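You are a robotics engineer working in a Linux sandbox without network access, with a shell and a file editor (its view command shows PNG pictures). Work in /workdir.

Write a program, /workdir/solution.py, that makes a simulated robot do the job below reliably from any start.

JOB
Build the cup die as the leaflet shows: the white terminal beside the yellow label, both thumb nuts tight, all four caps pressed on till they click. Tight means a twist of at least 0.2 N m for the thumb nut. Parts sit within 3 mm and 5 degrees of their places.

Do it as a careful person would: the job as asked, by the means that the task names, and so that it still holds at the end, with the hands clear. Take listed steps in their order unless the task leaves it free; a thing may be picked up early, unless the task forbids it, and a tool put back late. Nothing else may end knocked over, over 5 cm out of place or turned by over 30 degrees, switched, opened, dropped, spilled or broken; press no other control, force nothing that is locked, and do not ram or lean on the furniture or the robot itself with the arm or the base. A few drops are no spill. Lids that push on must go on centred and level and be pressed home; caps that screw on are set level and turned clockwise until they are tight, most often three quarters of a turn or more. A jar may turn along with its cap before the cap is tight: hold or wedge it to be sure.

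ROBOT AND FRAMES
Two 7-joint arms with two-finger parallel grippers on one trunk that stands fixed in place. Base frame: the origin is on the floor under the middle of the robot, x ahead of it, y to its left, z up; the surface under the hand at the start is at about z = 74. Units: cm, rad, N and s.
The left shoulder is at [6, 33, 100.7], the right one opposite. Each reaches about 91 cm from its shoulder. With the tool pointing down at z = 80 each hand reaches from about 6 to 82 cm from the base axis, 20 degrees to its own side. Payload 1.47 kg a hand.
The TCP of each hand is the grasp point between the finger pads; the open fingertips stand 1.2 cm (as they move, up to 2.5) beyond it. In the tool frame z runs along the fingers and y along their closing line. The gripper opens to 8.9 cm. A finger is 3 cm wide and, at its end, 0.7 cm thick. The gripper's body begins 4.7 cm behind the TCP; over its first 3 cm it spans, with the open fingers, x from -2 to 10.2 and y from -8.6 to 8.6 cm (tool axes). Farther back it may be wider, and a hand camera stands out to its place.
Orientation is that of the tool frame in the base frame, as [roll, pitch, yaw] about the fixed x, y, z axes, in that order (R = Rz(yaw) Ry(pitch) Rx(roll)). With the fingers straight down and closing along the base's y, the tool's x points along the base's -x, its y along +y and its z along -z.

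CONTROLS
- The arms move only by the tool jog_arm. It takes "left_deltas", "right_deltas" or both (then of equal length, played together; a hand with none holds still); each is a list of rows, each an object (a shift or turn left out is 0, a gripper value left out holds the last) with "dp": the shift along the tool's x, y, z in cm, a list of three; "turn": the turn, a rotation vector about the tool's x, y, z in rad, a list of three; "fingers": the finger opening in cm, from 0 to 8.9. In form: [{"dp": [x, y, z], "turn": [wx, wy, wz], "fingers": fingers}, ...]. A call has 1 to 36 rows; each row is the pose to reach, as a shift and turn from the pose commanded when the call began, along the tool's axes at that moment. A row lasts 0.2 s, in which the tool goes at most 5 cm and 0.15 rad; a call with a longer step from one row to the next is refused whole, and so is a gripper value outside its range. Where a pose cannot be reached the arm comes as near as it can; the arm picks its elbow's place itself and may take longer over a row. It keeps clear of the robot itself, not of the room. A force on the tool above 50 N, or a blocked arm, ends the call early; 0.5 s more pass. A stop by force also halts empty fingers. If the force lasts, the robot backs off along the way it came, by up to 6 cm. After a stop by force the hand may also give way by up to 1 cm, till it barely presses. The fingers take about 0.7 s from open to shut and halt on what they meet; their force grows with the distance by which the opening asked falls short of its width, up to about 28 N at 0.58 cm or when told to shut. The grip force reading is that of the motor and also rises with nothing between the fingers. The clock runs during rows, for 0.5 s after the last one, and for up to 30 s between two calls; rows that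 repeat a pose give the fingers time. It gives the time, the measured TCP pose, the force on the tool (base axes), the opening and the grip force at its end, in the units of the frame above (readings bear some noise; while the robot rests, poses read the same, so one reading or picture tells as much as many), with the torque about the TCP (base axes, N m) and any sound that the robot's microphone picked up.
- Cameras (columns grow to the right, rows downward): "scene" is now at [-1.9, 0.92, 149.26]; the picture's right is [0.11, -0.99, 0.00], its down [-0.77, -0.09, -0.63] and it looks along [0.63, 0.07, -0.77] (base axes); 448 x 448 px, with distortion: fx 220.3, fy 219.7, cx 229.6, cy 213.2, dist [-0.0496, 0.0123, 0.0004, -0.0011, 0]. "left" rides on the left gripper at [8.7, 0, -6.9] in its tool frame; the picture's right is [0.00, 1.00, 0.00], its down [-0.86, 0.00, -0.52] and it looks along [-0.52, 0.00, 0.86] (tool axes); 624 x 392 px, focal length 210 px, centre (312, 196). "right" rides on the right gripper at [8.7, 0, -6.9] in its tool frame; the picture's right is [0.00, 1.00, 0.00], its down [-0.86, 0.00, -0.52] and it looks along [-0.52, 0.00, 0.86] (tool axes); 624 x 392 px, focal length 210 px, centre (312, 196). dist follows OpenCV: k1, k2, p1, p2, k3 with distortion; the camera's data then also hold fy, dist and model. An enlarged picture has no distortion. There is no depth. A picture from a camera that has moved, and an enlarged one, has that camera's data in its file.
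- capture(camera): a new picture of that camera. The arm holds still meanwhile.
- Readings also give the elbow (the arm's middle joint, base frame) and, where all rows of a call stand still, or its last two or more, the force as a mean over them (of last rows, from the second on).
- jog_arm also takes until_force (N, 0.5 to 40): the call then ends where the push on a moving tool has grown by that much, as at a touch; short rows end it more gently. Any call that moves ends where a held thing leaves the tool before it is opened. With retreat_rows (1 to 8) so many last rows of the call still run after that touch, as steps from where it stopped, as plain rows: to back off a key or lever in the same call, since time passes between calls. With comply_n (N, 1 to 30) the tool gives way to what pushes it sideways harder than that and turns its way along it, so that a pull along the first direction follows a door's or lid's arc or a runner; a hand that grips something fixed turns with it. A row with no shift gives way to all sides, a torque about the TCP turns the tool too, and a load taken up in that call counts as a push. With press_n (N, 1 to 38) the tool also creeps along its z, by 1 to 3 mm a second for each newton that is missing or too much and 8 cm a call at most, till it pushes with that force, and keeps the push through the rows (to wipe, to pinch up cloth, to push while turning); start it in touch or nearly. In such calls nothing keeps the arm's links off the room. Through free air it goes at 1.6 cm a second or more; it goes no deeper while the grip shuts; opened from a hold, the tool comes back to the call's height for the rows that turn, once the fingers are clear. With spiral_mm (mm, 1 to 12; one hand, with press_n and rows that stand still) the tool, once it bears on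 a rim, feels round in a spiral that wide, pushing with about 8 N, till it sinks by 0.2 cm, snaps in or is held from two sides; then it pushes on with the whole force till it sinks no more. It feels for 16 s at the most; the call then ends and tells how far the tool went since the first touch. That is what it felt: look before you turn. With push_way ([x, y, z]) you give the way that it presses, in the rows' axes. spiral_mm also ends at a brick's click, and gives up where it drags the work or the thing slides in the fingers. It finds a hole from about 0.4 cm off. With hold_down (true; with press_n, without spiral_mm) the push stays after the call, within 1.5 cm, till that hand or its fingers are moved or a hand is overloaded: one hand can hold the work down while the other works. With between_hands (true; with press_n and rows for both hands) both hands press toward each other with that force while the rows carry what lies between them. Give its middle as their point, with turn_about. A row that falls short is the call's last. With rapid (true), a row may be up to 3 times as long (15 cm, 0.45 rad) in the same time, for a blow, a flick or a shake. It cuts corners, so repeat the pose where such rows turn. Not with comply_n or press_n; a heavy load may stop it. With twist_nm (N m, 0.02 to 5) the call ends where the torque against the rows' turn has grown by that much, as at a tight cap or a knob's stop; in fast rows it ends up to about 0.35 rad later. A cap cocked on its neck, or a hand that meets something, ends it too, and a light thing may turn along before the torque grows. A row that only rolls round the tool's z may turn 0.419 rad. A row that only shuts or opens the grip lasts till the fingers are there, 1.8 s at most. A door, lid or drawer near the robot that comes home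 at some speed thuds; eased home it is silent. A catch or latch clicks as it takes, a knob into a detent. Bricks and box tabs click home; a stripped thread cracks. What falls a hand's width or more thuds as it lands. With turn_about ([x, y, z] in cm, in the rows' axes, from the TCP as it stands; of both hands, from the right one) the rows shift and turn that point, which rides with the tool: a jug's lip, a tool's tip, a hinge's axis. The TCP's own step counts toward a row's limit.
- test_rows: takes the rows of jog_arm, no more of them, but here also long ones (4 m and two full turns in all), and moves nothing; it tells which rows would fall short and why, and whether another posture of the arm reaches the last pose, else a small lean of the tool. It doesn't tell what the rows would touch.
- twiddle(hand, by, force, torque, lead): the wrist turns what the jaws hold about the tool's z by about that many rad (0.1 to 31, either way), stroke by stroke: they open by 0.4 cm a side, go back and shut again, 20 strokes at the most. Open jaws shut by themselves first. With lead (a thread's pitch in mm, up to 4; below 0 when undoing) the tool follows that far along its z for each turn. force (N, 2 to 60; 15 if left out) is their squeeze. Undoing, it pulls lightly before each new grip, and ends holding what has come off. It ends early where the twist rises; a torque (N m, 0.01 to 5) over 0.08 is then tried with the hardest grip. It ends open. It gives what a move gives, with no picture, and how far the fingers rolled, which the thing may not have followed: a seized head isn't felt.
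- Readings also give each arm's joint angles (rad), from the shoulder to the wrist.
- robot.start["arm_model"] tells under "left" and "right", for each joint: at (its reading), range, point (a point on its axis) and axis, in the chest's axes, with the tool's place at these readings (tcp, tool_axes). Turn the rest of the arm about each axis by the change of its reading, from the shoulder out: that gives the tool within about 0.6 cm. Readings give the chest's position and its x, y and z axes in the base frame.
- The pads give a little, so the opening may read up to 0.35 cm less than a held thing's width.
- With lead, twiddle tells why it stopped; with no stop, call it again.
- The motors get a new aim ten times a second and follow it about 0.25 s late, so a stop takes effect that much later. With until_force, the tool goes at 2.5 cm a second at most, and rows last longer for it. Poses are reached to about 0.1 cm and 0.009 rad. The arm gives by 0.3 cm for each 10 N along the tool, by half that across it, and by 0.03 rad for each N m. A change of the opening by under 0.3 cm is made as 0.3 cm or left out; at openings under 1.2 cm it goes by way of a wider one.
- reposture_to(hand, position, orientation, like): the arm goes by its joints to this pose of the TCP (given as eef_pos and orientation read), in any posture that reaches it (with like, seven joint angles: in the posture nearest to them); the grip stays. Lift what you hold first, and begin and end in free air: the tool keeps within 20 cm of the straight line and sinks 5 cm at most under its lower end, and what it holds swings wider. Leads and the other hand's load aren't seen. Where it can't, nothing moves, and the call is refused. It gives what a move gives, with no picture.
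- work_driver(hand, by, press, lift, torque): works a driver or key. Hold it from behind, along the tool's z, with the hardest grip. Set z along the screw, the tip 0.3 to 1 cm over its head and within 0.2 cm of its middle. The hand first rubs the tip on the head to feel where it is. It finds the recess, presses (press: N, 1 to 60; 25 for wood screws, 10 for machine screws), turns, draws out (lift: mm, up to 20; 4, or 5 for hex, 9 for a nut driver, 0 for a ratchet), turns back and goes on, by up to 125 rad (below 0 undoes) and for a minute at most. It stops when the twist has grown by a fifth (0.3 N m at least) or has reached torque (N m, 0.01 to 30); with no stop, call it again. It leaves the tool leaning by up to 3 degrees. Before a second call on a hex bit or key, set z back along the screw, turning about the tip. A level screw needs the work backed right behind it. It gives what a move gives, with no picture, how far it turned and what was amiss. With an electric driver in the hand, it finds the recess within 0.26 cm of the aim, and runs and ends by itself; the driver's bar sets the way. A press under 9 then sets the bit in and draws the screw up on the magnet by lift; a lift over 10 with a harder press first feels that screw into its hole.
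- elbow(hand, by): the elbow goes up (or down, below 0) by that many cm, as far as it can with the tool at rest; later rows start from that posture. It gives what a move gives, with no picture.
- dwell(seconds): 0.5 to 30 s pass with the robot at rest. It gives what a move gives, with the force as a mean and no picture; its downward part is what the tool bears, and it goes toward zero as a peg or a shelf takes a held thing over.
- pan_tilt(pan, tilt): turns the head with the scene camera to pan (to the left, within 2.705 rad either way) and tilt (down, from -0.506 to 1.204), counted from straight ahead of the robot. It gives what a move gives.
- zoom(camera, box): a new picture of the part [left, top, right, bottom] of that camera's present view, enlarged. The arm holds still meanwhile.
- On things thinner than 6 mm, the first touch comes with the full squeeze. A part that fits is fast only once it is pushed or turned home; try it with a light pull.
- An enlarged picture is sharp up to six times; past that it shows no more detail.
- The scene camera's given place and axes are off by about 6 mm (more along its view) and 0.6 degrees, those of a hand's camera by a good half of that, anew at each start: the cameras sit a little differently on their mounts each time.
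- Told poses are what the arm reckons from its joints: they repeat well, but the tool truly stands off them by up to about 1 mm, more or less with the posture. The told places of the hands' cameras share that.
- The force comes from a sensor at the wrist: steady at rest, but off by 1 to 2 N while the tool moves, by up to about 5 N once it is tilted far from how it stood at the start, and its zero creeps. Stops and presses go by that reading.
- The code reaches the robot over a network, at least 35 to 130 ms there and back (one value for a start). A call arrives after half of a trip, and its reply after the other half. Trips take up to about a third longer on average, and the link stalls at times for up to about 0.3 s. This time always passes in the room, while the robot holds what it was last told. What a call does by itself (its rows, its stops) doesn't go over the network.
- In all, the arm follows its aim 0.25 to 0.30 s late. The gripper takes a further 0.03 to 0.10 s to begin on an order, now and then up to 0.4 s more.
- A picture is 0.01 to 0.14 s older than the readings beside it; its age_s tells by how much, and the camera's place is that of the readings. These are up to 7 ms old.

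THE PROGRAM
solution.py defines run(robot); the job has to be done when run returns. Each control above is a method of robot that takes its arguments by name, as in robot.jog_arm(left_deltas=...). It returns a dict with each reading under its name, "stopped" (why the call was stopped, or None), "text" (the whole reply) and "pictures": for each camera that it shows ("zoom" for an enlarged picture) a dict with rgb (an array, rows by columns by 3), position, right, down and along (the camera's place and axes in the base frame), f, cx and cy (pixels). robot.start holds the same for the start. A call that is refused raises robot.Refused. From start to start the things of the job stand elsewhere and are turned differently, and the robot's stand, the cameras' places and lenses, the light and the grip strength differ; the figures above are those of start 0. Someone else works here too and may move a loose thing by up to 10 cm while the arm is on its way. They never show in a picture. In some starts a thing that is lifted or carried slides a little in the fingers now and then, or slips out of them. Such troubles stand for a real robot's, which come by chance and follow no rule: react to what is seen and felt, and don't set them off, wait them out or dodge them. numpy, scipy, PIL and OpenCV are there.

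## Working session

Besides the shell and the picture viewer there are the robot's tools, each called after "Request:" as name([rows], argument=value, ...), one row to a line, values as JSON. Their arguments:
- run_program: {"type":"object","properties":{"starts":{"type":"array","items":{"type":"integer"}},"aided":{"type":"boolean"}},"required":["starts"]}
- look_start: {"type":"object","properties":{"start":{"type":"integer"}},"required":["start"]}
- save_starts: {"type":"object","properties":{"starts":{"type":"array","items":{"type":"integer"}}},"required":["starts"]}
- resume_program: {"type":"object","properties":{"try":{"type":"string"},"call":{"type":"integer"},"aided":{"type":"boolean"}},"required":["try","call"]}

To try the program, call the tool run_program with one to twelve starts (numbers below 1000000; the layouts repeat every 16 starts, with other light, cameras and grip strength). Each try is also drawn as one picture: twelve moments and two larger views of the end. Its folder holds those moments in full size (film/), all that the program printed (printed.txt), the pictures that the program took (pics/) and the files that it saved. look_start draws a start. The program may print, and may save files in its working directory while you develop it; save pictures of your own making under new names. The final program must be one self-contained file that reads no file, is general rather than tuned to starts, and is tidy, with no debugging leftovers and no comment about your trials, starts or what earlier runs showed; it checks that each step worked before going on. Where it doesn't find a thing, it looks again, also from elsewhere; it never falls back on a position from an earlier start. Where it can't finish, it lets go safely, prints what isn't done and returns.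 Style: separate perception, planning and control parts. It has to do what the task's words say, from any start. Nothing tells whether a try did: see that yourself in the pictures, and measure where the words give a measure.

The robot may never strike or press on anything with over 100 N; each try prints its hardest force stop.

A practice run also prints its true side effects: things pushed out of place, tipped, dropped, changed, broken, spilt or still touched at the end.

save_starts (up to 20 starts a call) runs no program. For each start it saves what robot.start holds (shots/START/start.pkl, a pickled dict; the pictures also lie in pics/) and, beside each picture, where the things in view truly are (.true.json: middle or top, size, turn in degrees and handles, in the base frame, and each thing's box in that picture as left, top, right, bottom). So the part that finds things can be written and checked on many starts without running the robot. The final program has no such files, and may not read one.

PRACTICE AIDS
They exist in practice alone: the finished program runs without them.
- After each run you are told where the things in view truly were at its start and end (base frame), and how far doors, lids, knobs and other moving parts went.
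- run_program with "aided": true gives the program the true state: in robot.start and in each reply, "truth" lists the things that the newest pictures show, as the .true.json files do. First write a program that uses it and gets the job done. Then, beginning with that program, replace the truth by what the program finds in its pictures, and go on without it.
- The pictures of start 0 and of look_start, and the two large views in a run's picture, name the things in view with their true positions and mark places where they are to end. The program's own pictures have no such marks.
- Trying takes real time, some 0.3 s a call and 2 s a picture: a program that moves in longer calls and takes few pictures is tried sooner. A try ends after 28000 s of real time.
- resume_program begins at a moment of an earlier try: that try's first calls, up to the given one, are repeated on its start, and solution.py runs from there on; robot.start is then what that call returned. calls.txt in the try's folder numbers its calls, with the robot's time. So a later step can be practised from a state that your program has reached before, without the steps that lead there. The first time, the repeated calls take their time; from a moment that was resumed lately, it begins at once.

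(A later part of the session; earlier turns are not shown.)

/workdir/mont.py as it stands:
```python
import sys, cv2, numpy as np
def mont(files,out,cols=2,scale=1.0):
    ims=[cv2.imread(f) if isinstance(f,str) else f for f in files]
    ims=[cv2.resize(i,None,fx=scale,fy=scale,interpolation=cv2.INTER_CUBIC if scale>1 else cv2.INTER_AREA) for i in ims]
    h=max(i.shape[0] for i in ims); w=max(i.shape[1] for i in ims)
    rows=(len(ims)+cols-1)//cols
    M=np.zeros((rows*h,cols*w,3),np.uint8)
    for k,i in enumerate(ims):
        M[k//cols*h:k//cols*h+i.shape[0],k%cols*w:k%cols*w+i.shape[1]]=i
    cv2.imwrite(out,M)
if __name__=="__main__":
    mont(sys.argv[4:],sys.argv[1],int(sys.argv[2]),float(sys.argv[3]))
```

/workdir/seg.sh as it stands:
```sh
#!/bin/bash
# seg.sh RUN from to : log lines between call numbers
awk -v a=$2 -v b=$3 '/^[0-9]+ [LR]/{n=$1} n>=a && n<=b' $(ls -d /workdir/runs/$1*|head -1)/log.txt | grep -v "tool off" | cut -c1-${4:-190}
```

Request:
run_program(starts=[16,19,21,26,28,35], aided=true)

```text
start 16: the program ran to its end; ended at 1882 s after 556 calls; force stops 0; side effects: none; picture: runs/036_start16/film.png
truly, at the start (base frame, cm): insulating plate middle [40.0, 31.1, 75.1], turned -17.0 degrees; heater plate middle [59.4, 36.0, 75.8], turned -90.0 degrees; cavity block middle [68.7, 46.0, 76.3], turned 79.0 degrees; punch plate middle [74.5, 8.0, 75.8], turned -90.0 degrees; ejector plug middle [43.1, -7.2, 75.0], turned 165.0 degrees; cup punch middle [64.8, 22.4, 78.7], turned 134.0 degrees; draw ring middle [65.5, 3.5, 75.7], turned -90.0 degrees; guide pillar middle [73.5, -14.5, 80.7], turned -90.0 degrees; rubber spring middle [66.0, -13.5, 77.5], turned -90.0 degrees; ejector plug middle [49.5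, -17.0, 76.2], turned -90.0 degrees; cup punch middle [65.5, 11.5, 78.7], turned -90.0 degrees; draw ring middle [65.5, -4.7, 75.7], turned -90.0 degrees; guide pillar middle [73.5, -21.5, 80.7], turned -90.0 degrees; rubber spring middle [75.9, -26.3, 77.5], turned -176.0 degrees; thumb nut middle [49.5, -22.5, 76.0], turned 90.0 degrees; punch cap middle [60.0, -9.6, 76.0], turned 60.0 degrees
truly, at the end (base frame, cm): insulating plate middle [39.9, 31.1, 75.1], turned -17.0 degrees; heater plate middle [55.2, 35.8, 75.8], turned -74.0 degrees; cavity block middle [66.1, 37.9, 76.3], turned 91.0 degrees; punch plate middle [74.5, 8.0, 75.8], turned -90.0 degrees; ejector plug middle [43.1, -7.2, 75.0], turned 165.0 degrees; cup punch middle [64.8, 22.4, 78.7], turned 134.0 degrees; draw ring middle [65.5, 3.5, 75.7], turned -90.0 degrees; guide pillar middle [73.5, -14.5, 80.7], turned -90.0 degrees; rubber spring middle [66.0, -13.5, 77.5], turned -90.0 degrees; ejector plug middle [49.5, -17.0, 76.2], turned -90.0 degrees; cup punch middle [65.5, 11.5, 78.7], turned -90.0 degrees; draw ring middle [65.5, -4.7, 75.7], turned -90.0 degrees; guide pillar middle [73.5, -21.5, 80.7], turned -90.0 degrees; rubber spring middle [75.9, -26.3, 77.5], turned -176.0 degrees; thumb nut middle [36.0, -4.5, 74.8], turned -177.0 degrees; punch cap middle [60.0, -9.6, 76.0], turned 60.0 degrees
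heater plate flip upset in 2 seen [-0.  0. -1.] righted in 2
cavity block flip upset in 2 seen [ 0. -0. -1.] righted in 2
thumb nut flip upset in 2 seen [ 0.  0. -1.] righted in 2
pillar cap flip MISHAP the left hand didn't get to its goal (stopped in row 17 (left hand): the held thing left the tool; the commanded pose is now the measured one) @ 406
punch cap flip upset in 1 seen [-0. -0. -1.] righted in 2
cavity block edge MISHAP the left hand didn't get to its goal (stopped in row 8 (left hand): the held thing left the tool; the commanded pose is now the measured one) @ 530
done 0 real 3009 0 mishaps

start 19: the program ran to its end; ended at 2183 s after 719 calls; force stops 0; side effects: none; picture: runs/036_start19/film.png
truly, at the start (base frame, cm): insulating plate middle [46.1, 24.2, 75.6], turned 67.0 degrees; heater plate middle [62.6, 35.5, 75.8], turned -97.0 degrees; cavity block middle [72.9, 23.4, 76.3], turned 81.0 degrees; punch plate middle [74.5, -2.0, 75.8], turned -90.0 degrees; ejector plug middle [49.5, -21.5, 76.2], turned -90.0 degrees; cup punch middle [65.5, 9.0, 78.7], turned -90.0 degrees; draw ring middle [65.5, -6.5, 75.7], turned -90.0 degrees; guide pillar middle [73.5, -24.5, 80.7], turned -90.0 degrees; rubber spring middle [66.0, -23.5, 77.5], turned -90.0 degrees; ejector plug middle [49.5, -27.0, 76.2], turned -90.0 degrees; cup punch middle [41.5, 2.0, 77.5], turned 175.0 degrees; draw ring middle [35.6, -6.6, 74.5], turned -164.0 degrees; guide pillar middle [73.5, -31.5, 80.7], turned -90.0 degrees; rubber spring middle [81.6, -35.5, 75.5], turned 94.0 degrees; thumb nut middle [49.5, -32.5, 76.0], turned 90.0 degrees; punch cap middle [55.1, -20.1, 76.0], turned 63.0 degrees
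truly, at the end (base frame, cm): insulating plate middle [45.9, 24.7, 75.6], turned 69.0 degrees; heater plate middle [40.5, 19.5, 75.7], turned 56.0 degrees; cavity block middle [58.1, 20.1, 76.3], turned 120.0 degrees; punch plate middle [74.5, -2.0, 75.8], turned -90.0 degrees; ejector plug middle [49.5, -21.5, 76.2], turned -90.0 degrees; cup punch middle [65.5, 9.0, 78.7], turned -90.0 degrees; draw ring middle [65.5, -6.5, 75.7], turned -90.0 degrees; guide pillar middle [73.5, -24.5, 80.7], turned -90.0 degrees; rubber spring middle [66.0, -23.5, 77.5], turned -90.0 degrees; ejector plug middle [49.5, -27.0, 76.2], turned -90.0 degrees; cup punch middle [41.5, 2.0, 77.5], turned 175.0 degrees; draw ring middle [35.6, -6.6, 74.5], turned -164.0 degrees; guide pillar middle [73.5, -31.5, 80.7], turned -90.0 degrees; rubber spring middle [81.6, -35.5, 75.5], turned 94.0 degrees; thumb nut middle [49.5, -32.5, 76.0], turned 90.0 degrees; punch cap middle [41.4, 8.0, 74.8], turned 11.0 degrees
heater plate flip MISHAP the fingers didn't close on the heater plate flipped @ 86
cavity block flip MISHAP the cameras can't be brought to see enough @ 194
and the cameras can't be brought to see enough
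thumb nut flip upset in 2 seen [-0.  0. -1.] righted in 2
pillar cap flip MISHAP the right hand didn't get to its goal (stopped in row 23 (right hand): the held thing left the tool; the commanded pose is now the measured one) @ 377
punch cap flip MISHAP the punch cap is out of reach @ 521
cavity block edge MISHAP no end @ 696
done 0 real 3434 0 mishaps

start 21: the program ran to its end; ended at 1947 s after 582 calls; force stops 2, the hardest at 68 N; side effects: none; picture: runs/036_start21/film.png
truly, at the start (base frame, cm): insulating plate middle [38.3, 15.0, 74.4], turned 98.0 degrees; heater plate middle [59.4, 21.0, 75.8], turned -90.0 degrees; cavity block middle [75.1, 28.0, 76.3], turned 71.0 degrees; punch plate middle [74.5, -7.0, 75.8], turned -90.0 degrees; ejector plug middle [53.4, -26.2, 76.2], turned -3.0 degrees; cup punch middle [65.5, 4.0, 78.7], turned -90.0 degrees; draw ring middle [65.5, -11.5, 75.7], turned -90.0 degrees; guide pillar middle [73.5, -29.5, 80.7], turned -90.0 degrees; rubber spring middle [42.6, -20.0, 76.3], turned -96.0 degrees; ejector plug middle [49.5, -32.0, 76.2], turned -90.0 degrees; cup punch middle [41.2, -13.1, 77.5], turned 93.0 degrees; draw ring middle [65.5, -19.7, 75.7], turned -90.0 degrees; guide pillar middle [73.5, -36.5, 80.7], turned -90.0 degrees; rubber spring middle [79.9, -39.5, 76.3], turned 143.0 degrees; thumb nut middle [49.5, -37.5, 76.0], turned 90.0 degrees; punch cap middle [61.1, -24.8, 76.0], turned -5.0 degrees
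truly, at the end (base frame, cm): insulating plate middle [38.3, 15.0, 74.4], turned 98.0 degrees; heater plate middle [33.5, -2.4, 74.6], turned -45.0 degrees; cavity block middle [70.7, -39.8, 76.3], turned 137.0 degrees; punch plate middle [74.5, -7.0, 75.8], turned -90.0 degrees; ejector plug middle [53.4, -26.2, 76.2], turned -3.0 degrees; cup punch middle [65.5, 4.0, 78.7], turned -90.0 degrees; draw ring middle [65.5, -11.5, 75.7], turned -90.0 degrees; guide pillar middle [73.5, -29.5, 80.7], turned -90.0 degrees; rubber spring middle [42.6, -20.0, 76.3], turned -96.0 degrees; ejector plug middle [49.5, -32.0, 76.2], turned -90.0 degrees; cup punch middle [41.2, -13.1, 77.5], turned 93.0 degrees; draw ring middle [65.5, -19.7, 75.7], turned -90.0 degrees; guide pillar middle [73.5, -36.5, 80.7], turned -90.0 degrees; rubber spring middle [79.9, -39.5, 76.3], turned 143.0 degrees; thumb nut middle [49.5, -37.5, 76.0], turned 90.0 degrees; punch cap middle [62.0, -25.7, 76.0], turned 151.0 degrees
heater plate flip upset in 2 seen [-0. -0. -1.] righted in 2
cavity block flip upset in 2 seen [ 0. -0. -1.] righted in 2
thumb nut flip upset in 2 seen [-0. -0. -1.] righted in 2
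pillar cap flip upset in 2 seen [ 0. -0. -1.] righted in 2
punch cap flip upset in 2 seen [ 0.  0. -1.] righted in 2
cavity block edge MISHAP lost @ 569
done 0 real 3066 0 mishaps

start 26: the program ran to its end; ended at 2104 s after 604 calls; force stops 0; side effects: none; picture: runs/036_start26/film.png
truly, at the start (base frame, cm): insulating plate middle [45.2, 22.9, 75.4], turned 86.0 degrees; heater plate middle [59.4, 16.0, 75.8], turned -90.0 degrees; cavity block middle [73.8, 17.9, 76.3], turned 25.0 degrees; punch plate middle [74.5, -12.0, 75.8], turned -90.0 degrees; ejector plug middle [42.4, -16.0, 75.0], turned -51.0 degrees; cup punch middle [49.2, 6.7, 78.7], turned -7.0 degrees; draw ring middle [65.5, -16.5, 75.7], turned -90.0 degrees; guide pillar middle [73.5, -34.5, 80.7], turned -90.0 degrees; rubber spring middle [66.0, -33.5, 77.5], turned -90.0 degrees; ejector plug middle [49.5, -37.0, 76.2], turned -90.0 degrees; cup punch middle [40.3, 4.9, 77.5], turned -169.0 degrees; draw ring middle [65.5, -24.7, 75.7], turned -90.0 degrees; guide pillar middle [73.5, -41.5, 80.7], turned -90.0 degrees; rubber spring middle [83.0, -45.0, 75.5], turned -96.0 degrees; thumb nut middle [49.5, -42.5, 76.0], turned 90.0 degrees; punch cap middle [57.5, -31.5, 76.0], turned 90.0 degrees
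truly, at the end (base frame, cm): insulating plate middle [45.1, 22.9, 75.3], turned 87.0 degrees; heater plate middle [33.6, -4.4, 74.6], turned -45.0 degrees; cavity block middle [61.3, 8.9, 76.3], turned -89.0 degrees; punch plate middle [74.5, -12.0, 75.8], turned -90.0 degrees; ejector plug middle [42.4, -16.0, 75.0], turned -51.0 degrees; cup punch middle [49.2, 6.7, 78.7], turned -7.0 degrees; draw ring middle [65.5, -16.5, 75.7], turned -90.0 degrees; guide pillar middle [73.5, -34.5, 80.7], turned -90.0 degrees; rubber spring middle [66.0, -33.5, 77.5], turned -90.0 degrees; ejector plug middle [49.5, -37.0, 76.2], turned -90.0 degrees; cup punch middle [40.3, 4.9, 77.5], turned -169.0 degrees; draw ring middle [65.5, -24.7, 75.7], turned -90.0 degrees; guide pillar middle [73.5, -41.5, 80.7], turned -90.0 degrees; rubber spring middle [83.0, -45.0, 75.5], turned -96.0 degrees; thumb nut middle [56.6, -36.1, 76.0], turned 154.0 degrees; punch cap middle [60.1, -32.3, 76.0], turned -135.0 degrees
heater plate flip upset in 2 seen [-0. -0. -1.] righted in 2
cavity block flip MISHAP the right hand didn't get to its goal (stopped in row 9 (right hand): the held thing left the tool; the commanded pose is now the measured one) @ 222
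thumb nut flip MISHAP the right hand didn't get to its goal (stopped in row 14 (right hand): the held thing left the tool; the commanded pose is now the measured one) @ 266
pillar cap flip upset in 2 seen [ 0.  0. -1.] righted in 2
punch cap flip upset in 2 seen [-0.  0. -1.] righted in 2
cavity block edge upset in 1 seen [ 0. -1.  0.] righted in 0
done 0 real 3147 0 mishaps

start 28: the program ran to its end; ended at 1984 s after 591 calls; force stops 2, the hardest at 78 N; side effects: none; picture: runs/036_start28/film.png
truly, at the start (base frame, cm): insulating plate middle [51.6, 27.1, 75.6], turned -143.0 degrees; heater plate middle [66.5, 32.5, 75.8], turned -88.0 degrees; cavity block middle [81.3, 38.0, 76.3], turned -170.0 degrees; punch plate middle [79.5, 3.0, 75.8], turned -90.0 degrees; ejector plug middle [45.1, 2.0, 75.0], turned -91.0 degrees; cup punch middle [67.0, 19.3, 78.7], turned -7.0 degrees; draw ring middle [44.9, -4.2, 74.5], turned -29.0 degrees; guide pillar middle [78.5, -19.5, 80.7], turned -90.0 degrees; rubber spring middle [71.0, -18.5, 77.5], turned -90.0 degrees; ejector plug middle [54.5, -22.0, 76.2], turned -90.0 degrees; cup punch middle [70.5, 6.5, 78.7], turned -90.0 degrees; draw ring middle [70.5, -9.7, 75.7], turned -90.0 degrees; guide pillar middle [78.5, -26.5, 80.7], turned -90.0 degrees; rubber spring middle [73.5, -28.4, 77.5], turned 157.0 degrees; thumb nut middle [54.5, -27.5, 76.0], turned 90.0 degrees; punch cap middle [62.5, -16.5, 76.0], turned 90.0 degrees
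truly, at the end (base frame, cm): insulating plate middle [51.6, 27.1, 75.6], turned -143.0 degrees; heater plate middle [42.6, 12.5, 75.2], turned 32.0 degrees; cavity block middle [81.3, 38.3, 76.3], turned -169.0 degrees; punch plate middle [79.5, 3.0, 75.8], turned -90.0 degrees; ejector plug middle [45.1, 2.0, 75.0], turned -91.0 degrees; cup punch middle [69.3, 14.5, 78.7], turned -5.0 degrees; draw ring middle [44.9, -4.2, 74.5], turned -29.0 degrees; guide pillar middle [78.5, -19.5, 80.7], turned -90.0 degrees; rubber spring middle [71.0, -18.5, 77.5], turned -90.0 degrees; ejector plug middle [54.5, -22.0, 76.2], turned -90.0 degrees; cup punch middle [70.5, 6.5, 78.7], turned -90.0 degrees; draw ring middle [70.5, -9.7, 75.7], turned -90.0 degrees; guide pillar middle [78.5, -26.5, 80.7], turned -90.0 degrees; rubber spring middle [73.5, -28.4, 77.5], turned 157.0 degrees; thumb nut middle [41.5, -14.1, 74.8], turned 113.0 degrees; punch cap middle [51.8, -16.6, 76.0], turned 88.0 degrees
heater plate flip upset in 2 seen [-0.  0. -1.] righted in 2
cavity block flip MISHAP the left hand didn't get to its goal (stopped in row 10 (left hand): the held thing left the tool; the commanded pose is now the measured one) @ 157
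thumb nut flip upset in 2 seen [ 0. -0. -1.] righted in 2
pillar cap flip upset in 2 seen [ 0.  0. -1.] righted in 2
punch cap flip upset in 2 seen [ 0.  0. -1.] righted in 2
heater plate edge MISHAP lost @ 578
done 0 real 2927 0 mishaps

start 35: the program ran to its end; ended at 2157 s after 640 calls; force stops 0; side effects: none; picture: runs/036_start35/film.png
truly, at the start (base frame, cm): insulating plate middle [46.1, 24.2, 75.6], turned 67.0 degrees; heater plate middle [62.6, 35.5, 75.8], turned -97.0 degrees; cavity block middle [72.9, 23.4, 76.3], turned 81.0 degrees; punch plate middle [74.5, -2.0, 75.8], turned -90.0 degrees; ejector plug middle [49.5, -21.5, 76.2], turned -90.0 degrees; cup punch middle [65.5, 9.0, 78.7], turned -90.0 degrees; draw ring middle [65.5, -6.5, 75.7], turned -90.0 degrees; guide pillar middle [73.5, -24.5, 80.7], turned -90.0 degrees; rubber spring middle [66.0, -23.5, 77.5], turned -90.0 degrees; ejector plug middle [49.5, -27.0, 76.2], turned -90.0 degrees; cup punch middle [41.5, 2.0, 77.5], turned 175.0 degrees; draw ring middle [35.6, -6.6, 74.5], turned -164.0 degrees; guide pillar middle [73.5, -31.5, 80.7], turned -90.0 degrees; rubber spring middle [81.6, -35.5, 75.5], turned 94.0 degrees; thumb nut middle [49.5, -32.5, 76.0], turned 90.0 degrees; punch cap middle [55.1, -20.1, 76.0], turned 63.0 degrees
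truly, at the end (base frame, cm): insulating plate middle [46.1, 24.2, 75.6], turned 67.0 degrees; heater plate middle [37.5, 24.5, 74.6], turned -112.0 degrees; cavity block middle [38.1, -19.8, 75.1], turned -60.0 degrees; punch plate middle [74.5, -2.0, 75.8], turned -90.0 degrees; ejector plug middle [49.5, -21.5, 76.2], turned -90.0 degrees; cup punch middle [65.5, 9.0, 78.7], turned -90.0 degrees; draw ring middle [65.5, -6.5, 75.7], turned -90.0 degrees; guide pillar middle [73.5, -24.5, 80.7], turned -90.0 degrees; rubber spring middle [66.0, -23.5, 77.5], turned -90.0 degrees; ejector plug middle [49.5, -27.0, 76.2], turned -90.0 degrees; cup punch middle [41.5, 2.0, 77.5], turned 175.0 degrees; draw ring middle [35.6, -6.6, 74.5], turned -164.0 degrees; guide pillar middle [73.5, -31.5, 80.7], turned -90.0 degrees; rubber spring middle [81.6, -35.5, 75.5], turned 94.0 degrees; thumb nut middle [49.5, -32.5, 76.0], turned 90.0 degrees; punch cap middle [39.4, 10.1, 74.8], turned -149.0 degrees
heater plate flip upset in 3 seen [-0. -0. -1.] righted in 2
cavity block flip upset in 2 seen [ 0.  0. -1.] righted in 2
thumb nut flip upset in 2 seen [ 0. -0. -1.] righted in 1
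pillar cap flip upset in 2 seen [-0.  0. -1.] righted in 2
punch cap flip MISHAP the right hand didn't get to its goal (it fell short) @ 562
heater plate edge MISHAP lost @ 627
done 0 real 3135 0 mishaps
```

```bash
cd /workdir && for s in 21 28; do echo == $s; grep -n "STOP" runs/036_start$s/log.txt | grep -v touch | cut -c1-260; done; echo; grep -c elbow runs/036_*/log.txt; grep -h "PRINT\|MISHAP" runs/036_start19/log.txt | cut -c1-200
```

```text
== 21
628:551 R 19r p[63.32 -34.17 96.55] F[0.1 -0.1 1.5] w0.00 STOP 7: the force on the tool passed its limit at 67 N (the readings are from after the stop)
630:552 R 25r f8.9 p[64.17 -35.3 96.53] F[-0.1 -0.1 1.9] w0.00 STOP 7: the force on the tool passed its limit at 68 N (the readings are from after the stop)
== 28
183:157 L 30r p[79.44 37.94 89.01] F[0.3 -0.2 -0.2] w0.00 j3=2.4 STOP 10: the held thing left the tool
645:548 L 19r p[37.78 2.56 94.36] F[0.7 -0.6 0.8] w0.00 j3=2.3 STOP 8: the force on the tool passed its limit at 78 N (the readings are from after the stop)
647:549 L 25r f8.9 p[39.22 3.05 91.19] F[0.6 -0.6 1. ] w0.00 j3=2.1 STOP 7: the force on the tool passed its limit at 60 N (the readings are from after the stop)

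runs/036_start16/log.txt:7
runs/036_start19/log.txt:23
runs/036_start21/log.txt:3
runs/036_start26/log.txt:9
runs/036_start28/log.txt:13
runs/036_start35/log.txt:10
=== MISHAP the fingers didn't close on the heater plate flipped (checkpoint 86, real 367s)
PRINT looking: the left hand didn't get to its goal (it fell short)
PRINT looking: the left hand didn't get to its goal (it fell short)
PRINT looking: the left hand didn't get to its goal (it fell short)
=== MISHAP the cameras can't be brought to see enough (checkpoint 194, real 846s)
PRINT looking: the left hand didn't get to its goal (it fell short)
PRINT looking: the left hand didn't get to its goal (it fell short)
PRINT looking: the left hand didn't get to its goal (it fell short)
=== MISHAP the right hand didn't get to its goal (stopped in row 23 (right hand): the held thing left the tool; the commanded pose is now the measured one) (checkpoint 377, real 1735s)
=== MISHAP the punch cap is out of reach (checkpoint 521, real 2523s)
=== MISHAP no end (checkpoint 696, real 3328s)
```

```bash
cd /workdir && ./seg.sh 036_start21 535 572 220; echo; echo ======; ./seg.sh 036_start28 530 560 220
```

```text
535 R 1r f6.0 p[65.95 -31.92 85.72] F[-0.6 0.4 -0.3] w5.99
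   plan_pick right cost 6.9 direct False p[66.03 -36.04 85.77] head 90 tilt -45 hold [-1.48 -0. 2.96] 2.2s
536 R 20r f8.9 p[62.94 -29.47 107.38] F[-0.9 -0.2 -0.5] w8.88
538 R 14r f8.9 p[62.42 -41.33 103.38] F[-0.9 -0.4 -1.1] w8.88
540 R 14r f8.9 p[65.49 -34. 108.94] F[-0.8 0. -0.8] w8.88
542 R 14r f8.9 p[62.34 -25.68 99.72] F[-0.8 0. -0.4] w8.88
544 R 14r f8.9 p[62.79 -38.42 107.37] F[-0.7 -0.5 -0.7] w8.88
   search cavity block flipped [66.08 -33.94 84.71] lean 90 30.1s
   scrutinise cavity block flipped True 52s
   plan_pick None 0.6s
   plan_drag [66.08 -33.94 94.12] [-3.7 -1.53 0. ]
546 R 1r f0.0 p[62.78 -38.41 107.37] F[-0.9 -0.3 -1. ] w0.00
547 R 9r p[65.65 -34.11 98.72] F[-0.9 -0.3 -1. ] w0.00
548 R 10r until_=3 p[65.68 -34.13 96.41] F[-0.9 -0.6 0.3] w0.00 STOP 10: touch
549 R 15r press_=12 p[62.31 -35.59 96.75] F[-0.3 0.1 12.8] w0.00
550 R 4r until_=15 p[62.07 -35.55 96.8 ] F[-0.4 -0.2 2.7] w0.00
551 R 19r p[63.32 -34.17 96.55] F[0.1 -0.1 1.5] w0.00 STOP 7: the force on the tool passed its limit at 67 N (the readings are from after the stop)
PRINT looking: the right hand didn't get to its goal (stopped in row 7 (right hand): the force on the tool passed its limit at 67 N (the readings are from after the stop); the commanded pose is now the measured one)
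552 R 25r f8.9 p[64.17 -35.3 96.53] F[-0.1 -0.1 1.9] w0.00 STOP 7: the force on the tool passed its limit at 68 N (the readings are from after the stop)
PRINT looking: the right hand didn't get to its goal (stopped in row 7 (right hand): the force on the tool passed its limit at 68 N (the readings are from after the stop); the commanded pose is now the measured one)
553 R 13r f8.9 p[64.64 -34.79 104.85] F[-0.8 -0.6 -0.9] w8.88
555 R 14r f8.9 p[60.21 -25.48 95.71] F[-0.8 -0.2 -0.1] w8.88
557 R 15r f8.9 p[59.66 -40.76 102.92] F[-0.9 -0.3 -0.9] w8.88
   locate[sight_die] die share 0.52 d[0.08 0.05 -0. ] turn[-0. 0. -0.2]
   locate[sight_die] die share 0.52 d[0.09 0.05 -0. ] turn[-0. 0. -0.2]
   review missing ['cavity block'] 25s
   search cavity block [70.75 -39.91 76.19] lean 0 err[0.05 -0.11 -0.11] 18.3s
559 R 19r p[63.88 -37.9 88.61] F[-0.6 -0.3 -0.9] w8.88
560 R 19r f8.9 p[68.03 -35.25 98.84] F[-1. -0.5 -1. ] w8.88
562 R 14r f8.9 p[66.46 -46.82 94.9 ] F[-0.4 -0.7 -1. ] w8.88
564 R 14r f8.9 p[70.2 -39.87 100.45] F[-1. -0.5 -0.9] w8.88
566 R 17r f8.9 p[67.74 -31.35 91.1 ] F[-1. 0.1 -0.2] w8.88
568 R 17r f8.9 p[67.2 -43.98 98.87] F[-0.8 -0.5 -0.7] w8.88
   search cavity block [70.8 -39.83 76.15] lean 1 err[0.1 -0.03 -0.15] 45.7s
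   scrutinise cavity block True 81s
TEST dragged
=== MISHAP lost (checkpoint 569, real 2996s)
570 R 4r until_=15 p[67.17 -43.96 99.92] F[-0.7 -0.5 -1.1] w8.88
571 R 20r p[63.4 -35.73 88.51] F[-0.5 -0.8 -0.7] w8.88
572 R 19r f8.9 p[59.99 -28.46 102.95] F[-1. -0.7 -0.6] w8.88

======
530 L 13r until_=4 p[37.73 5.62 84.31] F[0.5 0.6 -2.6] w5.19 j3=2.4 STOP 9: touch
531 L 1r f6.0 p[37.74 5.61 84.32] F[0.6 0.6 0. ] w5.97 j3=2.4
   plan_pick left cost 6.9 direct False p[34.35 2.44 84.31] head 45 tilt -45 hold [-1.3 -0. 2.79] 0.5s
532 L 21r p[34.84 4.83 105.05] F[0.5 0.7 0.1] w5.97 j3=2.4
533 L 21r f8.9 p[30.18 3.56 105.92] F[0.1 0.1 -0.1] w8.85 j3=2.5
535 L 14r f8.9 p[38.11 12.17 102.06] F[0.4 0.3 0.2] w8.85 j3=2.2
537 L 14r f8.9 p[35.2 4.65 107.57] F[0.1 0.2 0. ] w8.85 j3=2.7
539 L 13r f8.9 p[30.98 2.77 100.09] F[0.2 -0.2 -0.1] w8.85 j3=2.7
541 L 13r f8.9 p[36.41 9.8 106. ] F[0.1 0.1 0. ] w8.85 j3=2.5
   search heater plate flipped [34.26 5.39 83.26] lean 90 39.0s
   scrutinise heater plate flipped True 63s
   plan_pick None 1.2s
   plan_drag [34.26 5.39 92.66] [3.7 -1.53 0. ]
543 L 1r f0.0 p[36.41 9.8 106.01] F[0.1 0.3 -0.1] w0.00 j3=2.5
544 L 9r p[34.35 5.31 97.26] F[0.2 0.2 0. ] w0.00 j3=2.5
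545 L 10r until_=3 p[34.37 5.3 95.08] F[0.2 0. 0. ] w0.00 j3=2.5 STOP 10: touch
546 L 15r press_=12 p[38.27 3.62 95.44] F[0.4 0.3 13.1] w0.00 j3=2.4
547 L 4r until_=15 p[38.03 3.8 95.68] F[0. 0.4 -0.1] w0.00 j3=2.4
548 L 19r p[37.78 2.56 94.36] F[0.7 -0.6 0.8] w0.00 j3=2.3 STOP 8: the force on the tool passed its limit at 78 N (the readings are from after the stop)
PRINT looking: the left hand didn't get to its goal (stopped in row 8 (left hand): the force on the tool passed its limit at 78 N (the readings are from after the stop); the commanded pose is now the measured one)
549 L 25r f8.9 p[39.22 3.05 91.19] F[0.6 -0.6 1. ] w0.00 j3=2.1 STOP 7: the force on the tool passed its limit at 60 N (the readings are from after the stop)
PRINT looking: the left hand didn't get to its goal (stopped in row 7 (left hand): the force on the tool passed its limit at 60 N (the readings are from after the stop); the commanded pose is now the measured one)
550 L 13r f8.9 p[36.49 4.31 104.6 ] F[0.2 0.1 0. ] w8.88 j3=2.3
552 L 13r f8.9 p[31.73 2.8 97.28] F[0. -0.1 -0.2] w8.88 j3=2.7
554 L 13r f8.9 p[37.08 12.11 102.65] F[0.1 0.3 -0.1] w8.88 j3=2.5
   locate[sight_die] die share 0.68 d[-0.03 0.27 0. ] turn[-0. 0. 0.8]
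   refine pillar cap merit 0.04 at [35.22 -5.7 74.67] lean 0.0
   review missing ['heater plate', 'pillar cap'] 10s
   search heater plate [42.56 12.5 75.07] lean 176 err[-0.04 0. -0.13] 24.0s
556 L 36r f8.9 p[37.64 10.13 97.74] F[-0.1 0.2 -0.2] w8.88 j3=2.1
558 L elbow by=40 p[37.61 10.13 97.7 ] F[0.2 0. -0.1] w8.88 j3=2.5 | left hand out of reach, approached as far as the arm can: row 1
559 L 14r f8.9 p[43.13 20.54 93.9 ] F[0.2 0.3 -0.1] w8.88 j3=2.1
```

```bash
cd /workdir && ./seg.sh 036_start19 70 90 220; echo; echo ======; ./seg.sh 036_start19 150 215 200
```

```text
70 L 14r f8.9 p[37.3 18.31 102.21] F[-0.1 -0.3 -0.6] w8.85
72 L 14r f8.9 p[35.25 10.53 107.8 ] F[-0.3 -0.2 -0.5] w8.85
74 L 13r f8.9 p[29.98 7.37 99.88] F[0.1 -0.1 -0.5] w8.85 j3=1.0
76 L elbow by=40 p[29.98 7.38 99.91] F[0.3 0.1 -0.5] w8.85 | left hand out of reach, approached as far as the arm can: row 1
77 L 13r f8.9 p[35.77 15.85 106.16] F[0. -0.4 -0.4] w8.85
   search heater plate flipped [34.91 10.63 83.49] lean 90 26.1s
   scrutinise heater plate flipped True 41s
   plan_pick left cost 6.9 direct False p[34.15 8.39 84.54] head 56 tilt -45 hold [-1.3 -0. 2.79] 0.5s
79 L 35r f8.9 p[34.16 8.3 98.47] F[0.3 0. -0.6] w8.85
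   refine heater plate flipped merit 0.91 at [35.06 10.78 83.31] lean 90.2
81 L 5r f6.6 p[34.28 8.45 94.74] F[0.7 0. -0.3] w6.57
   refine heater plate flipped merit 0.88 at [35.04 10.8 83.36] lean 89.8
83 L 3r p[34.29 8.45 94.77] F[0.2 -0.1 -0.7] w6.57
84 L 22r until_=5 p[34.28 8.48 84.41] F[0.4 0.1 -0.4] w6.57
85 L 1r f0.0 p[34.27 8.48 84.42] F[0.4 -0.3 -0.3] w0.00
86 L 1r f6.6 p[34.27 8.48 84.42] F[0.5 -0.1 -0.4] w6.54
=== MISHAP the fingers didn't close on the heater plate flipped (checkpoint 86, real 367s)
87 L 4r until_=15 p[34.28 8.48 85.4 ] F[0.2 0. -0.7] w6.54
88 L 13r f8.9 p[28.31 8.08 102.82] F[-0.1 -0.4 -0.8] w8.89
90 L 14r f8.9 p[37.36 18.95 99.35] F[0.2 -0.1 -0.3] w8.89

======
150 L 1r f6.0 p[57.04 20.16 85.69] F[0.3 -0.7 -0.4] w6.00
   plan_pick left cost 7.3 direct False p[54.93 23.79 85.74] head -60 tilt -45 hold [-1.48 0. 2.96] 0.8s
151 L 22r p[56.11 21.7 104.69] F[0.2 -0.6 -0.8] w6.00 j3=-1.2
152 L 21r f8.9 p[54.95 23.67 99.58] F[0.6 -0.9 -0.1] w8.89 j3=-2.0
   refine cavity block flipped merit 0.86 at [55.86 22.02 84.69] lean 90.2
154 L 5r f6.6 p[54.87 23.77 96.1 ] F[1. -0.9 -0.9] w6.61 j3=-2.0
   refine cavity block flipped merit 0.79 at [55.89 22.05 84.69] lean 89.8
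156 L 22r p[53.54 21.21 106.18] F[0.8 -0.8 -0.2] w6.61 j3=-2.2
157 L 22r f8.9 p[51.95 18.3 107.29] F[0.7 -0.6 -0.6] w8.89 j3=-2.0
159 L 14r f8.9 p[54.13 29.95 103.36] F[0.9 -1. -0.3] w8.89 j3=-2.3
161 L 14r f8.9 p[55.61 22.01 108.86] F[0.7 -0.6 -0.7] w8.89 j3=-2.0
163 L 14r f8.9 p[50.51 14.71 99.56] F[1.1 -0.9 -0.3] w8.89 j3=-1.7
165 L elbow by=40 p[50.54 14.69 99.56] F[1.3 -0.1 -0.6] w8.89 j3=-1.6 | left hand out of reach, approached as far as the arm can: row 1
166 L 14r f8.9 p[53.75 27.02 107.31] F[0.4 -0.5 -0.5] w8.89 j3=-2.1
   search cavity block flipped [55.91 22.04 84.68] lean 90 24.7s
   scrutinise cavity block flipped True 48s
   plan_pick left cost 7.2 direct False p[54.86 23.79 85.74] head -59 tilt -45 hold [-1.48 0. 2.96] 0.8s
168 L 10r f8.9 p[54.94 23.81 99.65] F[1.2 -0.8 -0.3] w8.89 j3=-2.4
   refine cavity block flipped merit 0.87 at [55.87 22.02 84.69] lean 90.2
170 L 5r f6.6 p[54.8 23.72 96.1 ] F[1. -0.8 -0.5] w6.61 j3=-2.4
   refine cavity block flipped merit 0.81 at [55.89 22.04 84.69] lean 89.9
172 L 3r p[54.83 23.86 95.98] F[1.4 -0.5 -0.8] w6.61 j3=-2.4
173 L 22r until_=5 p[54.85 23.75 85.61] F[1.2 -0.7 -0.6] w6.61 j3=-2.3
174 L 1r f0.0 p[54.86 23.75 85.62] F[1.7 -1.2 -0.7] w5.21 j3=-2.3
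   held 0.87 d[0.04 0. 0.13] turn[-0. -0.3 -0. ]
   plan_put p[38.53 -17.16 77.15] head 60 tilt 45 c5.4 1.4s
176 L 23r p[41.63 4.31 89.64] F[0.7 -0.4 -5.6] w5.21 j3=-2.1
177 L 23r p[38.56 -17.2 79.14] F[1. -0.6 -5.4] w5.21 j3=-2.1
178 L 9r until_=4 p[38.63 -17.25 77.21] F[0.9 -0.5 -3.1] w5.21 j3=-2.2 STOP 9: touch
179 L 1r f6.0 p[38.64 -17.26 77.22] F[0.6 -0.8 -0.2] w6.00 j3=-2.2
   plan_pick left cost 0.1 direct True p[37.74 -18.71 76.82] head 60 tilt -0 hold [-0.75 0. 2.73] 3.6s
180 L elbow by=40 p[38.63 -17.25 77.21] F[0.8 -0.7 -0.1] w6.00 j3=-2.2 | left hand out of reach, approached as far as the arm can: row 1
181 L 19r f8.9 p[34.55 -17.58 87.71] F[1.4 -0.6 -0.8] w8.89 j3=-1.6 | left hand out of reach, approached as far as the arm can: row 14 (row 14: joint 1 at its end (1 is at the shoulder); short by 2.9 
182 L 9r f8.9 p[34.49 -17.37 88.42] F[0.9 -0.7 -0.7] w8.89 j3=-1.6 | left hand out of reach, approached as far as the arm can: row 2 (row 2: joint 1 at its end (1 is at the shoulder); short by 1.5 cm 
PRINT looking: the left hand didn't get to its goal (it fell short)
183 L elbow by=40 p[34.5 -17.38 88.41] F[1.3 -0.5 -0.7] w8.89 j3=-1.6 | left hand out of reach, approached as far as the arm can: row 1
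184 L 11r f8.9 p[42.49 -11.25 93.76] F[0.8 -0.4 -0.1] w8.89 j3=-1.5
186 L elbow by=40 p[42.52 -11.27 93.83] F[0.6 -0.9 -0.5] w8.89 j3=-2.2 | left hand out of reach, approached as far as the arm can: row 1
187 L 14r f8.9 p[38.59 -16.79 96.16] F[1.2 0.1 -0.5] w8.89 j3=-1.6 | left hand out of reach, approached as far as the arm can: row 11 (row 11: joint 1 at its end (1 is at the shoulder); short by 3.1 c
188 L 5r f8.9 p[38.58 -16.8 96.35] F[0.9 -0.7 -0.2] w8.89 j3=-1.6 | left hand out of reach, approached as far as the arm can: row 1 (row 1: joint 1 at its end (1 is at the shoulder); short by 0.4 cm a
PRINT looking: the left hand didn't get to its goal (it fell short)
189 L elbow by=40 p[38.59 -16.8 96.37] F[1.2 -0.6 -0.1] w8.89 j3=-1.6 | left hand out of reach, approached as far as the arm can: row 1
190 L 13r f8.9 p[37.34 -16.74 92.52] F[1.1 -0.2 -0.2] w8.89 j3=-1.6 | left hand out of reach, approached as far as the arm can: row 4 (row 4: joint 1 at its end (1 is at the shoulder); short by 3.7 cm
191 L 9r f8.9 p[36.39 -16.67 92.3 ] F[0.9 -0.5 -0.5] w8.89 j3=-1.6 | left hand out of reach, approached as far as the arm can: row 2 (row 2: joint 1 at its end (1 is at the shoulder); short by 0.6 cm 
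PRINT looking: the left hand didn't get to its goal (it fell short)
192 L elbow by=40 p[36.4 -16.68 92.33] F[0.7 -0.6 -0.4] w8.89 j3=-1.6 | left hand out of reach, approached as far as the arm can: row 1
193 L 20r f8.9 p[40.26 -13.17 97.71] F[0.8 -0.7 -0.4] w8.89 j3=-1.6
=== MISHAP the cameras can't be brought to see enough (checkpoint 194, real 846s)
195 L 4r until_=15 p[40.38 -13.14 98.3 ] F[1.2 -0.7 0. ] w8.89 j3=-1.6 | left hand out of reach, approached as far as the arm can: row 3 (row 3: joint 1 at its end (1 is at the shoulder); short by 0.3
196 L elbow by=40 p[40.37 -13.13 98.31] F[1.1 -0.7 -0.6] w8.89 j3=-1.6 | left hand out of reach, approached as far as the arm can: row 1
197 L 19r p[38.73 -13.94 90.13] F[1.7 -0.3 -0.4] w8.89 j3=-1.6 | left hand out of reach, approached as far as the arm can: row 8 (row 8: joint 1 at its end (1 is at the shoulder); short by 1.0 cm and 
198 L 19r f8.9 p[38.9 -13.92 90.11] F[1. -0.3 -0.8] w8.89 j3=-1.6 | left hand out of reach, approached as far as the arm can: row 1 (row 1: joint 1 at its end (1 is at the shoulder); short by 0.3 cm a
199 L 23r f8.9 p[38.86 -13.92 90.48] F[1.1 -0.5 -0.5] w8.89 j3=-1.6 | left hand out of reach, approached as far as the arm can: row 2 (row 2: joint 1 at its end (1 is at the shoulder); short by 0.8 cm
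PRINT looking: the left hand didn't get to its goal (it fell short)
200 L elbow by=40 p[38.82 -13.91 90.53] F[1.1 -0.7 -0.3] w8.89 j3=-1.6 | left hand out of reach, approached as far as the arm can: row 1
201 L 25r f8.9 p[42.87 -10.75 99.33] F[1.4 -0.4 -0.6] w8.89 j3=-1.2
203 L elbow by=40 p[42.91 -10.68 99.33] F[0.6 -1. -0.2] w8.89 j3=-2.1 | left hand out of reach, approached as far as the arm can: row 1
204 L 14r f8.9 p[39.49 -16.77 99.13] F[0.7 -0.6 -0.9] w8.89 j3=-1.6 | left hand out of reach, approached as far as the arm can: row 10 (row 10: joint 1 at its end (1 is at the shoulder); short by 2.6 
205 L 7r f8.9 p[39.49 -16.8 99.21] F[1.4 -0.7 -0.4] w8.89 j3=-1.6 | left hand out of reach, approached as far as the arm can: row 1 (row 1: joint 1 at its end (1 is at the shoulder); short by 0.5 cm a
PRINT looking: the left hand didn't get to its goal (it fell short)
206 L elbow by=40 p[39.54 -16.87 99.27] F[1.2 -0.4 -0.2] w8.89 j3=-1.6 | left hand out of reach, approached as far as the arm can: row 1
207 L 13r f8.9 p[37.6 -16.9 93.09] F[1.2 -0.8 -0.5] w8.89 j3=-1.6 | left hand out of reach, approached as far as the arm can: row 4 (row 4: joint 1 at its end (1 is at the shoulder); short by 0.8 cm a
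208 L 9r f8.9 p[37.2 -16.79 93.57] F[1.4 -0.2 -0.6] w8.89 j3=-1.6 | left hand out of reach, approached as far as the arm can: row 2 (row 2: joint 1 at its end (1 is at the shoulder); short by 1.0 cm a
PRINT looking: the left hand didn't get to its goal (it fell short)
209 L elbow by=40 p[37.22 -16.79 93.59] F[1.4 -0.4 -0.6] w8.89 j3=-1.6 | left hand out of reach, approached as far as the arm can: row 1
210 L 20r f8.9 p[41.06 -11.12 102.84] F[1.5 -0.4 -0.2] w8.89 j3=-1.7
=== TEST thumb nut flip (checkpoint 211, real 867s)
   plan_pick right cost 20.0 direct False p[50.39 -39.1 78.42] head 135 tilt -20 hold [-0.45 0. 1.79] 8.0s
212 L repostu p[29.99 52.05 104.07] F[1.2 -0.7 -0.5] w8.89
213 R 14r f8.9 p[50.4 -39.06 83.27] F[-1.3 0.6 0. ] w8.89
   refine thumb nut flipped merit 0.99 at [49.64 -38.55 76.09] lean 180.0
215 R 5r f4.0 p[50.42 -39.34 79.75] F[-1.5 0.5 -0.1] w4.03
   refine thumb nut flipped merit 0.98 at [49.48 -38.37 75.89] lean 179.8
```

```bash
cd /workdir && ./seg.sh 036_start19 455 522 170 | grep -v "f8.9 p.*w8.8[0-9]\( j3=[-0-9.]*\)\?$"; echo; echo ======; ./seg.sh 036_start35 545 570 330
```

```text
455 R 8r until_=4 p[40.39 8.3 77.02] F[-2.2 0.7 1.9] w1.79 j3=2.1 STOP 8: touch
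456 R 1r f2.6 p[40.39 8.29 77.02] F[-2.1 0.5 1.1] w2.62 j3=2.1
   plan_pick right cost 0.6 direct True p[41.61 8.06 76.99] head -120 tilt -0 hold [0. 0. 2.9] 3.1s
457 R elbow by=40 p[40.42 8.27 77.03] F[-1.9 0.6 1. ] w2.62 j3=2.7 | right hand out of reach, approached as far as the arm can: row 1
   search punch cap flipped [41.37 8.1 74.9 ] lean 0 59.4s
   scrutinise punch cap flipped True 79s
TEST upset in 2
=== TEST upset (checkpoint 467, real 2221s)
468 R 19r p[37.82 7.83 91.42] F[-1.8 0.9 1. ] w8.89 j3=2.5
   locate[sight_die] die share 0.56 d[-0.3 0. 0. ] turn[0. -0. -0.5]
   locate[sight_die] die share 0.55 d[-0.31 0. 0. ] turn[0. -0. -0.5]
   review missing ['insulating plate', 'punch cap'] 11s
   search insulating plate None 13.5s
   search punch cap [57.38 -2.16 75.59] lean 70 37.9s
487 R elbow by=40 p[54.28 4.1 81.8 ] F[-1.9 0.3 0.9] w8.89 j3=2.7 | right hand out of reach, approached as far as the arm can: row 1
   search punch cap [57.31 -5.13 75.76] lean 87 41.7s
   scrutinise punch cap True 81s
490 R 9r p[53.64 -5.58 100.15] F[-1.8 0.4 0.9] w8.89 j3=2.5
491 R repostu p[29.99 -52.01 104.07] F[-1.7 0.5 0.6] w8.89
494 L elbow by=40 p[25.6 12.66 103.76] F[1.6 -0.6 -1. ] w8.89 | left hand out of reach, approached as far as the arm can: row 1
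507 L repostu p[30. 52.04 104.09] F[0.9 0. -0.9] w8.89
   locate[sight_die] die share 0.72 d[0.3 0.1 -0. ] turn[0. -0. 0.8]
   review missing ['insulating plate'] 42s
   search insulating plate None 20.9s
   plan_pick None 0.6s
   plan_drag [57.2 -5.1 76.66] [4. 0. 0.]
=== MISHAP the punch cap is out of reach (checkpoint 521, real 2523s)
522 R 4r until_=15 p[34.47 -41.16 104.86] F[-2. 0.7 0.4] w8.89

======
546 R 3r p[42.81 10.18 78.77] F[0.6 -1.1 0.1] w3.17
547 R 5r until_=5 p[42.82 10.23 76.96] F[0.6 -0.5 0.6] w3.17
548 R 1r f0.0 p[42.81 10.23 76.94] F[0.7 -0.6 0.5] w1.76
   held 0.81 d[-0.01 0.01 0.01] turn[-0. -0.5 -0. ] err[0.11 -0.16 -0.01]
   plan_put p[38.61 10.06 76.91] head 180 tilt 65 c15.5 0.4s
   plan_put p[34.21 25.01 76.93] head -105 tilt -0 c14.9 1.0s
   plan_put p[34.16 24.84 77.08] head -105 tilt 5 c15.3 1.1s
   plan_put p[34.11 24.66 77.2 ] head -105 tilt 10 c15.7 1.2s
   plan_put p[34.25 25.18 76.87] head -105 tilt -5 c15.7 1.1s
   plan_put p[34.06 24.47 77.3 ] head -105 tilt 15 c16.2 1.2s
   plan_put p[34.01 24.29 77.38] head -105 tilt 20 c16.9 1.2s
   plan_put p[33.94 24.08 77.43] head -90 tilt 25 c17.8 1.2s
550 R 22r p[34.3 25.04 79.07] F[0.1 -0.5 -0.1] w1.76
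551 R 9r until_=4 p[34.31 25.02 76.93] F[0.7 0.1 2.1] w1.76
552 R 1r f2.6 p[34.3 25.02 76.85] F[0.5 -0.6 0.4] w2.60
   plan_pick right cost 7.8 direct False p[34.35 25.27 76.96] head -105 tilt -0 hold [-2.12 0. 2.05] 2.3s
553 R 11r f8.9 p[34.42 25.24 82.19] F[0.2 -0.5 -0.1] w8.89
   refine punch cap merit 0.93 at [34.04 23.94 74.91] lean 90.1 err[0.04 0.14 0.01]
555 R 5r f3.2 p[34.41 25.24 78.86] F[0.7 -0.6 0.3] w3.17
   refine punch cap merit 0.94 at [34.03 23.96 74.91] lean 90.1 err[0.03 0.16 0.01]
557 R 3r p[34.49 25.26 78.79] F[0.7 -0.6 0.1] w3.17
558 R 5r until_=5 p[34.47 25.26 76.95] F[0.7 -0.7 0.2] w3.17
559 R 1r f0.0 p[34.49 25.25 76.94] F[0.6 -0.6 0.2] w1.80
   held 0.65 d[0.01 -0.01 -0.07] turn[0. 13. 0.] err[0.04 0.11 0.02]
   plan_put p[38.73 10.06 77.18] head 180 tilt 65 c13.9 1.5s
   plan_put p[36.89 -1.02 76.93] head -135 tilt -0 c15.9 2.6s
   plan_put p[64.76 -15.15 78.31] head -135 tilt 5 c16.3 2.6s
   plan_put p[64.63 -15.28 78.46] head -135 tilt 10 c16.6 3.2s
   plan_put p[64.49 -15.42 78.58] head -135 tilt 15 c17.0 3.3s
   plan_put p[64.22 -15.49 78.68] head -120 tilt 20 c17.5 3.2s
   plan_put p[37.01 -0.9 76.87] head -135 tilt -5 c16.8 2.9s
   plan_put p[64.12 -15.67 78.76] head -120 tilt 25 c17.9 3.4s
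561 R 26r p[34.59 22.78 80.12] F[0.3 -0.2 0. ] w1.80 | right hand out of reach, approached as far as the arm can: row 12 (row 12: the arm would meet the other arm; short by 0.3 cm and 0.14 rad)
562 R 11r p[34.71 22.53 80.11] F[0.2 0.1 0. ] w1.80 | right hand out of reach, approached as far as the arm can: row 1 (row 1: the arm would meet the other arm; short by 0.6 cm and 0.035 rad)
=== MISHAP the right hand didn't get to its goal (it fell short) (checkpoint 562, real 2804s)
563 R 4r until_=15 p[34.64 22.6 81.13] F[0.5 -0.1 0.1] w1.80
   plan_put p[38.73 10.06 77.18] head 180 tilt 65 c13.8 0.9s
   plan_put p[36.89 -1.02 76.93] head -135 tilt -0 c15.9 1.6s
   plan_put p[64.76 -15.15 78.31] head -135 tilt 5 c16.3 1.7s
   plan_put p[64.63 -15.28 78.46] head -135 tilt 10 c16.6 1.7s
   plan_put p[64.49 -15.42 78.58] head -135 tilt 15 c17.0 1.3s
   plan_put p[64.22 -15.49 78.68] head -120 tilt 20 c17.5 1.4s
   plan_put p[37.01 -0.9 76.87] head -135 tilt -5 c16.8 1.2s
   plan_put p[64.12 -15.67 78.76] head -120 tilt 25 c18.0 1.5s
564 R 14r p[38.84 10.06 79.08] F[0.5 0.3 0. ] w1.80
565 R 8r until_=4 p[38.86 10.02 77.43] F[0.9 0.1 0.7] w1.80 STOP 8: touch
566 R 1r f2.6 p[38.86 10.02 77.42] F[0.8 0.1 0. ] w2.60
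567 R 34r f8.9 p[32.57 10.37 102.86] F[0.4 -0.7 -0.1] w8.84
569 R 14r f8.9 p[44.08 2.08 99.35] F[0.3 -0.5 0. ] w8.84
```

```bash
cd /workdir && D=runs/036_start19/o && ls $D | awk -F. '$1>=468 && $1<=490' | tr '\n' ' ' && python mont.py v/a.png 3 0.8 $D/470.jpg $D/474.jpg $D/478.jpg $D/481.jpg $D/483.jpg $D/485.jpg $D/489.jpg $D/476.jpg $D/472.jpg
```

```text
470.jpg 472.jpg 474.jpg 476.jpg 478.jpg 480.jpg 482.jpg 484.jpg 486.jpg 489.jpg [ WARN:0@0.013] global loadsave.cpp:275 findDecoder imread_('runs/036_start19/o/481.jpg'): can't open/read file: check file path/integrity
[ WARN:0@0.013] global loadsave.cpp:275 findDecoder imread_('runs/036_start19/o/483.jpg'): can't open/read file: check file path/integrity
[ WARN:0@0.013] global loadsave.cpp:275 findDecoder imread_('runs/036_start19/o/485.jpg'): can't open/read file: check file path/integrity
Traceback (most recent call last):
  File "/workdir/mont.py", line 12, in <module>
    mont(sys.argv[4:],sys.argv[1],int(sys.argv[2]),float(sys.argv[3]))
    ~~~~^^^^^^^^^^^^^^^^^^^^^^^^^^^^^^^^^^^^^^^^^^^^^^^^^^^^^^^^^^^^^^
  File "/workdir/mont.py", line 4, in mont
    ims=[cv2.resize(i,None,fx=scale,fy=scale,interpolation=cv2.INTER_CUBIC if scale>1 else cv2.INTER_AREA) for i in ims]
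         ~~~~~~~~~~^^^^^^^^^^^^^^^^^^^^^^^^^^^^^^^^^^^^^^^^^^^^^^^^^^^^^^^^^^^^^^^^^^^^^^^^^^^^^^^^^^^^^^^
cv2.error: OpenCV(4.12.0) /io/opencv/modules/imgproc/src/resize.cpp:4208: error: (-215:Assertion failed) !ssize.empty() in function 'resize'
```

```bash
cd /workdir && D=runs/036_start19/o && python mont.py v/a.png 3 0.8 $D/470.jpg $D/474.jpg $D/478.jpg $D/480.jpg $D/482.jpg $D/484.jpg $D/486.jpg $D/489.jpg $D/476.jpg
```

```text
(no output)
```

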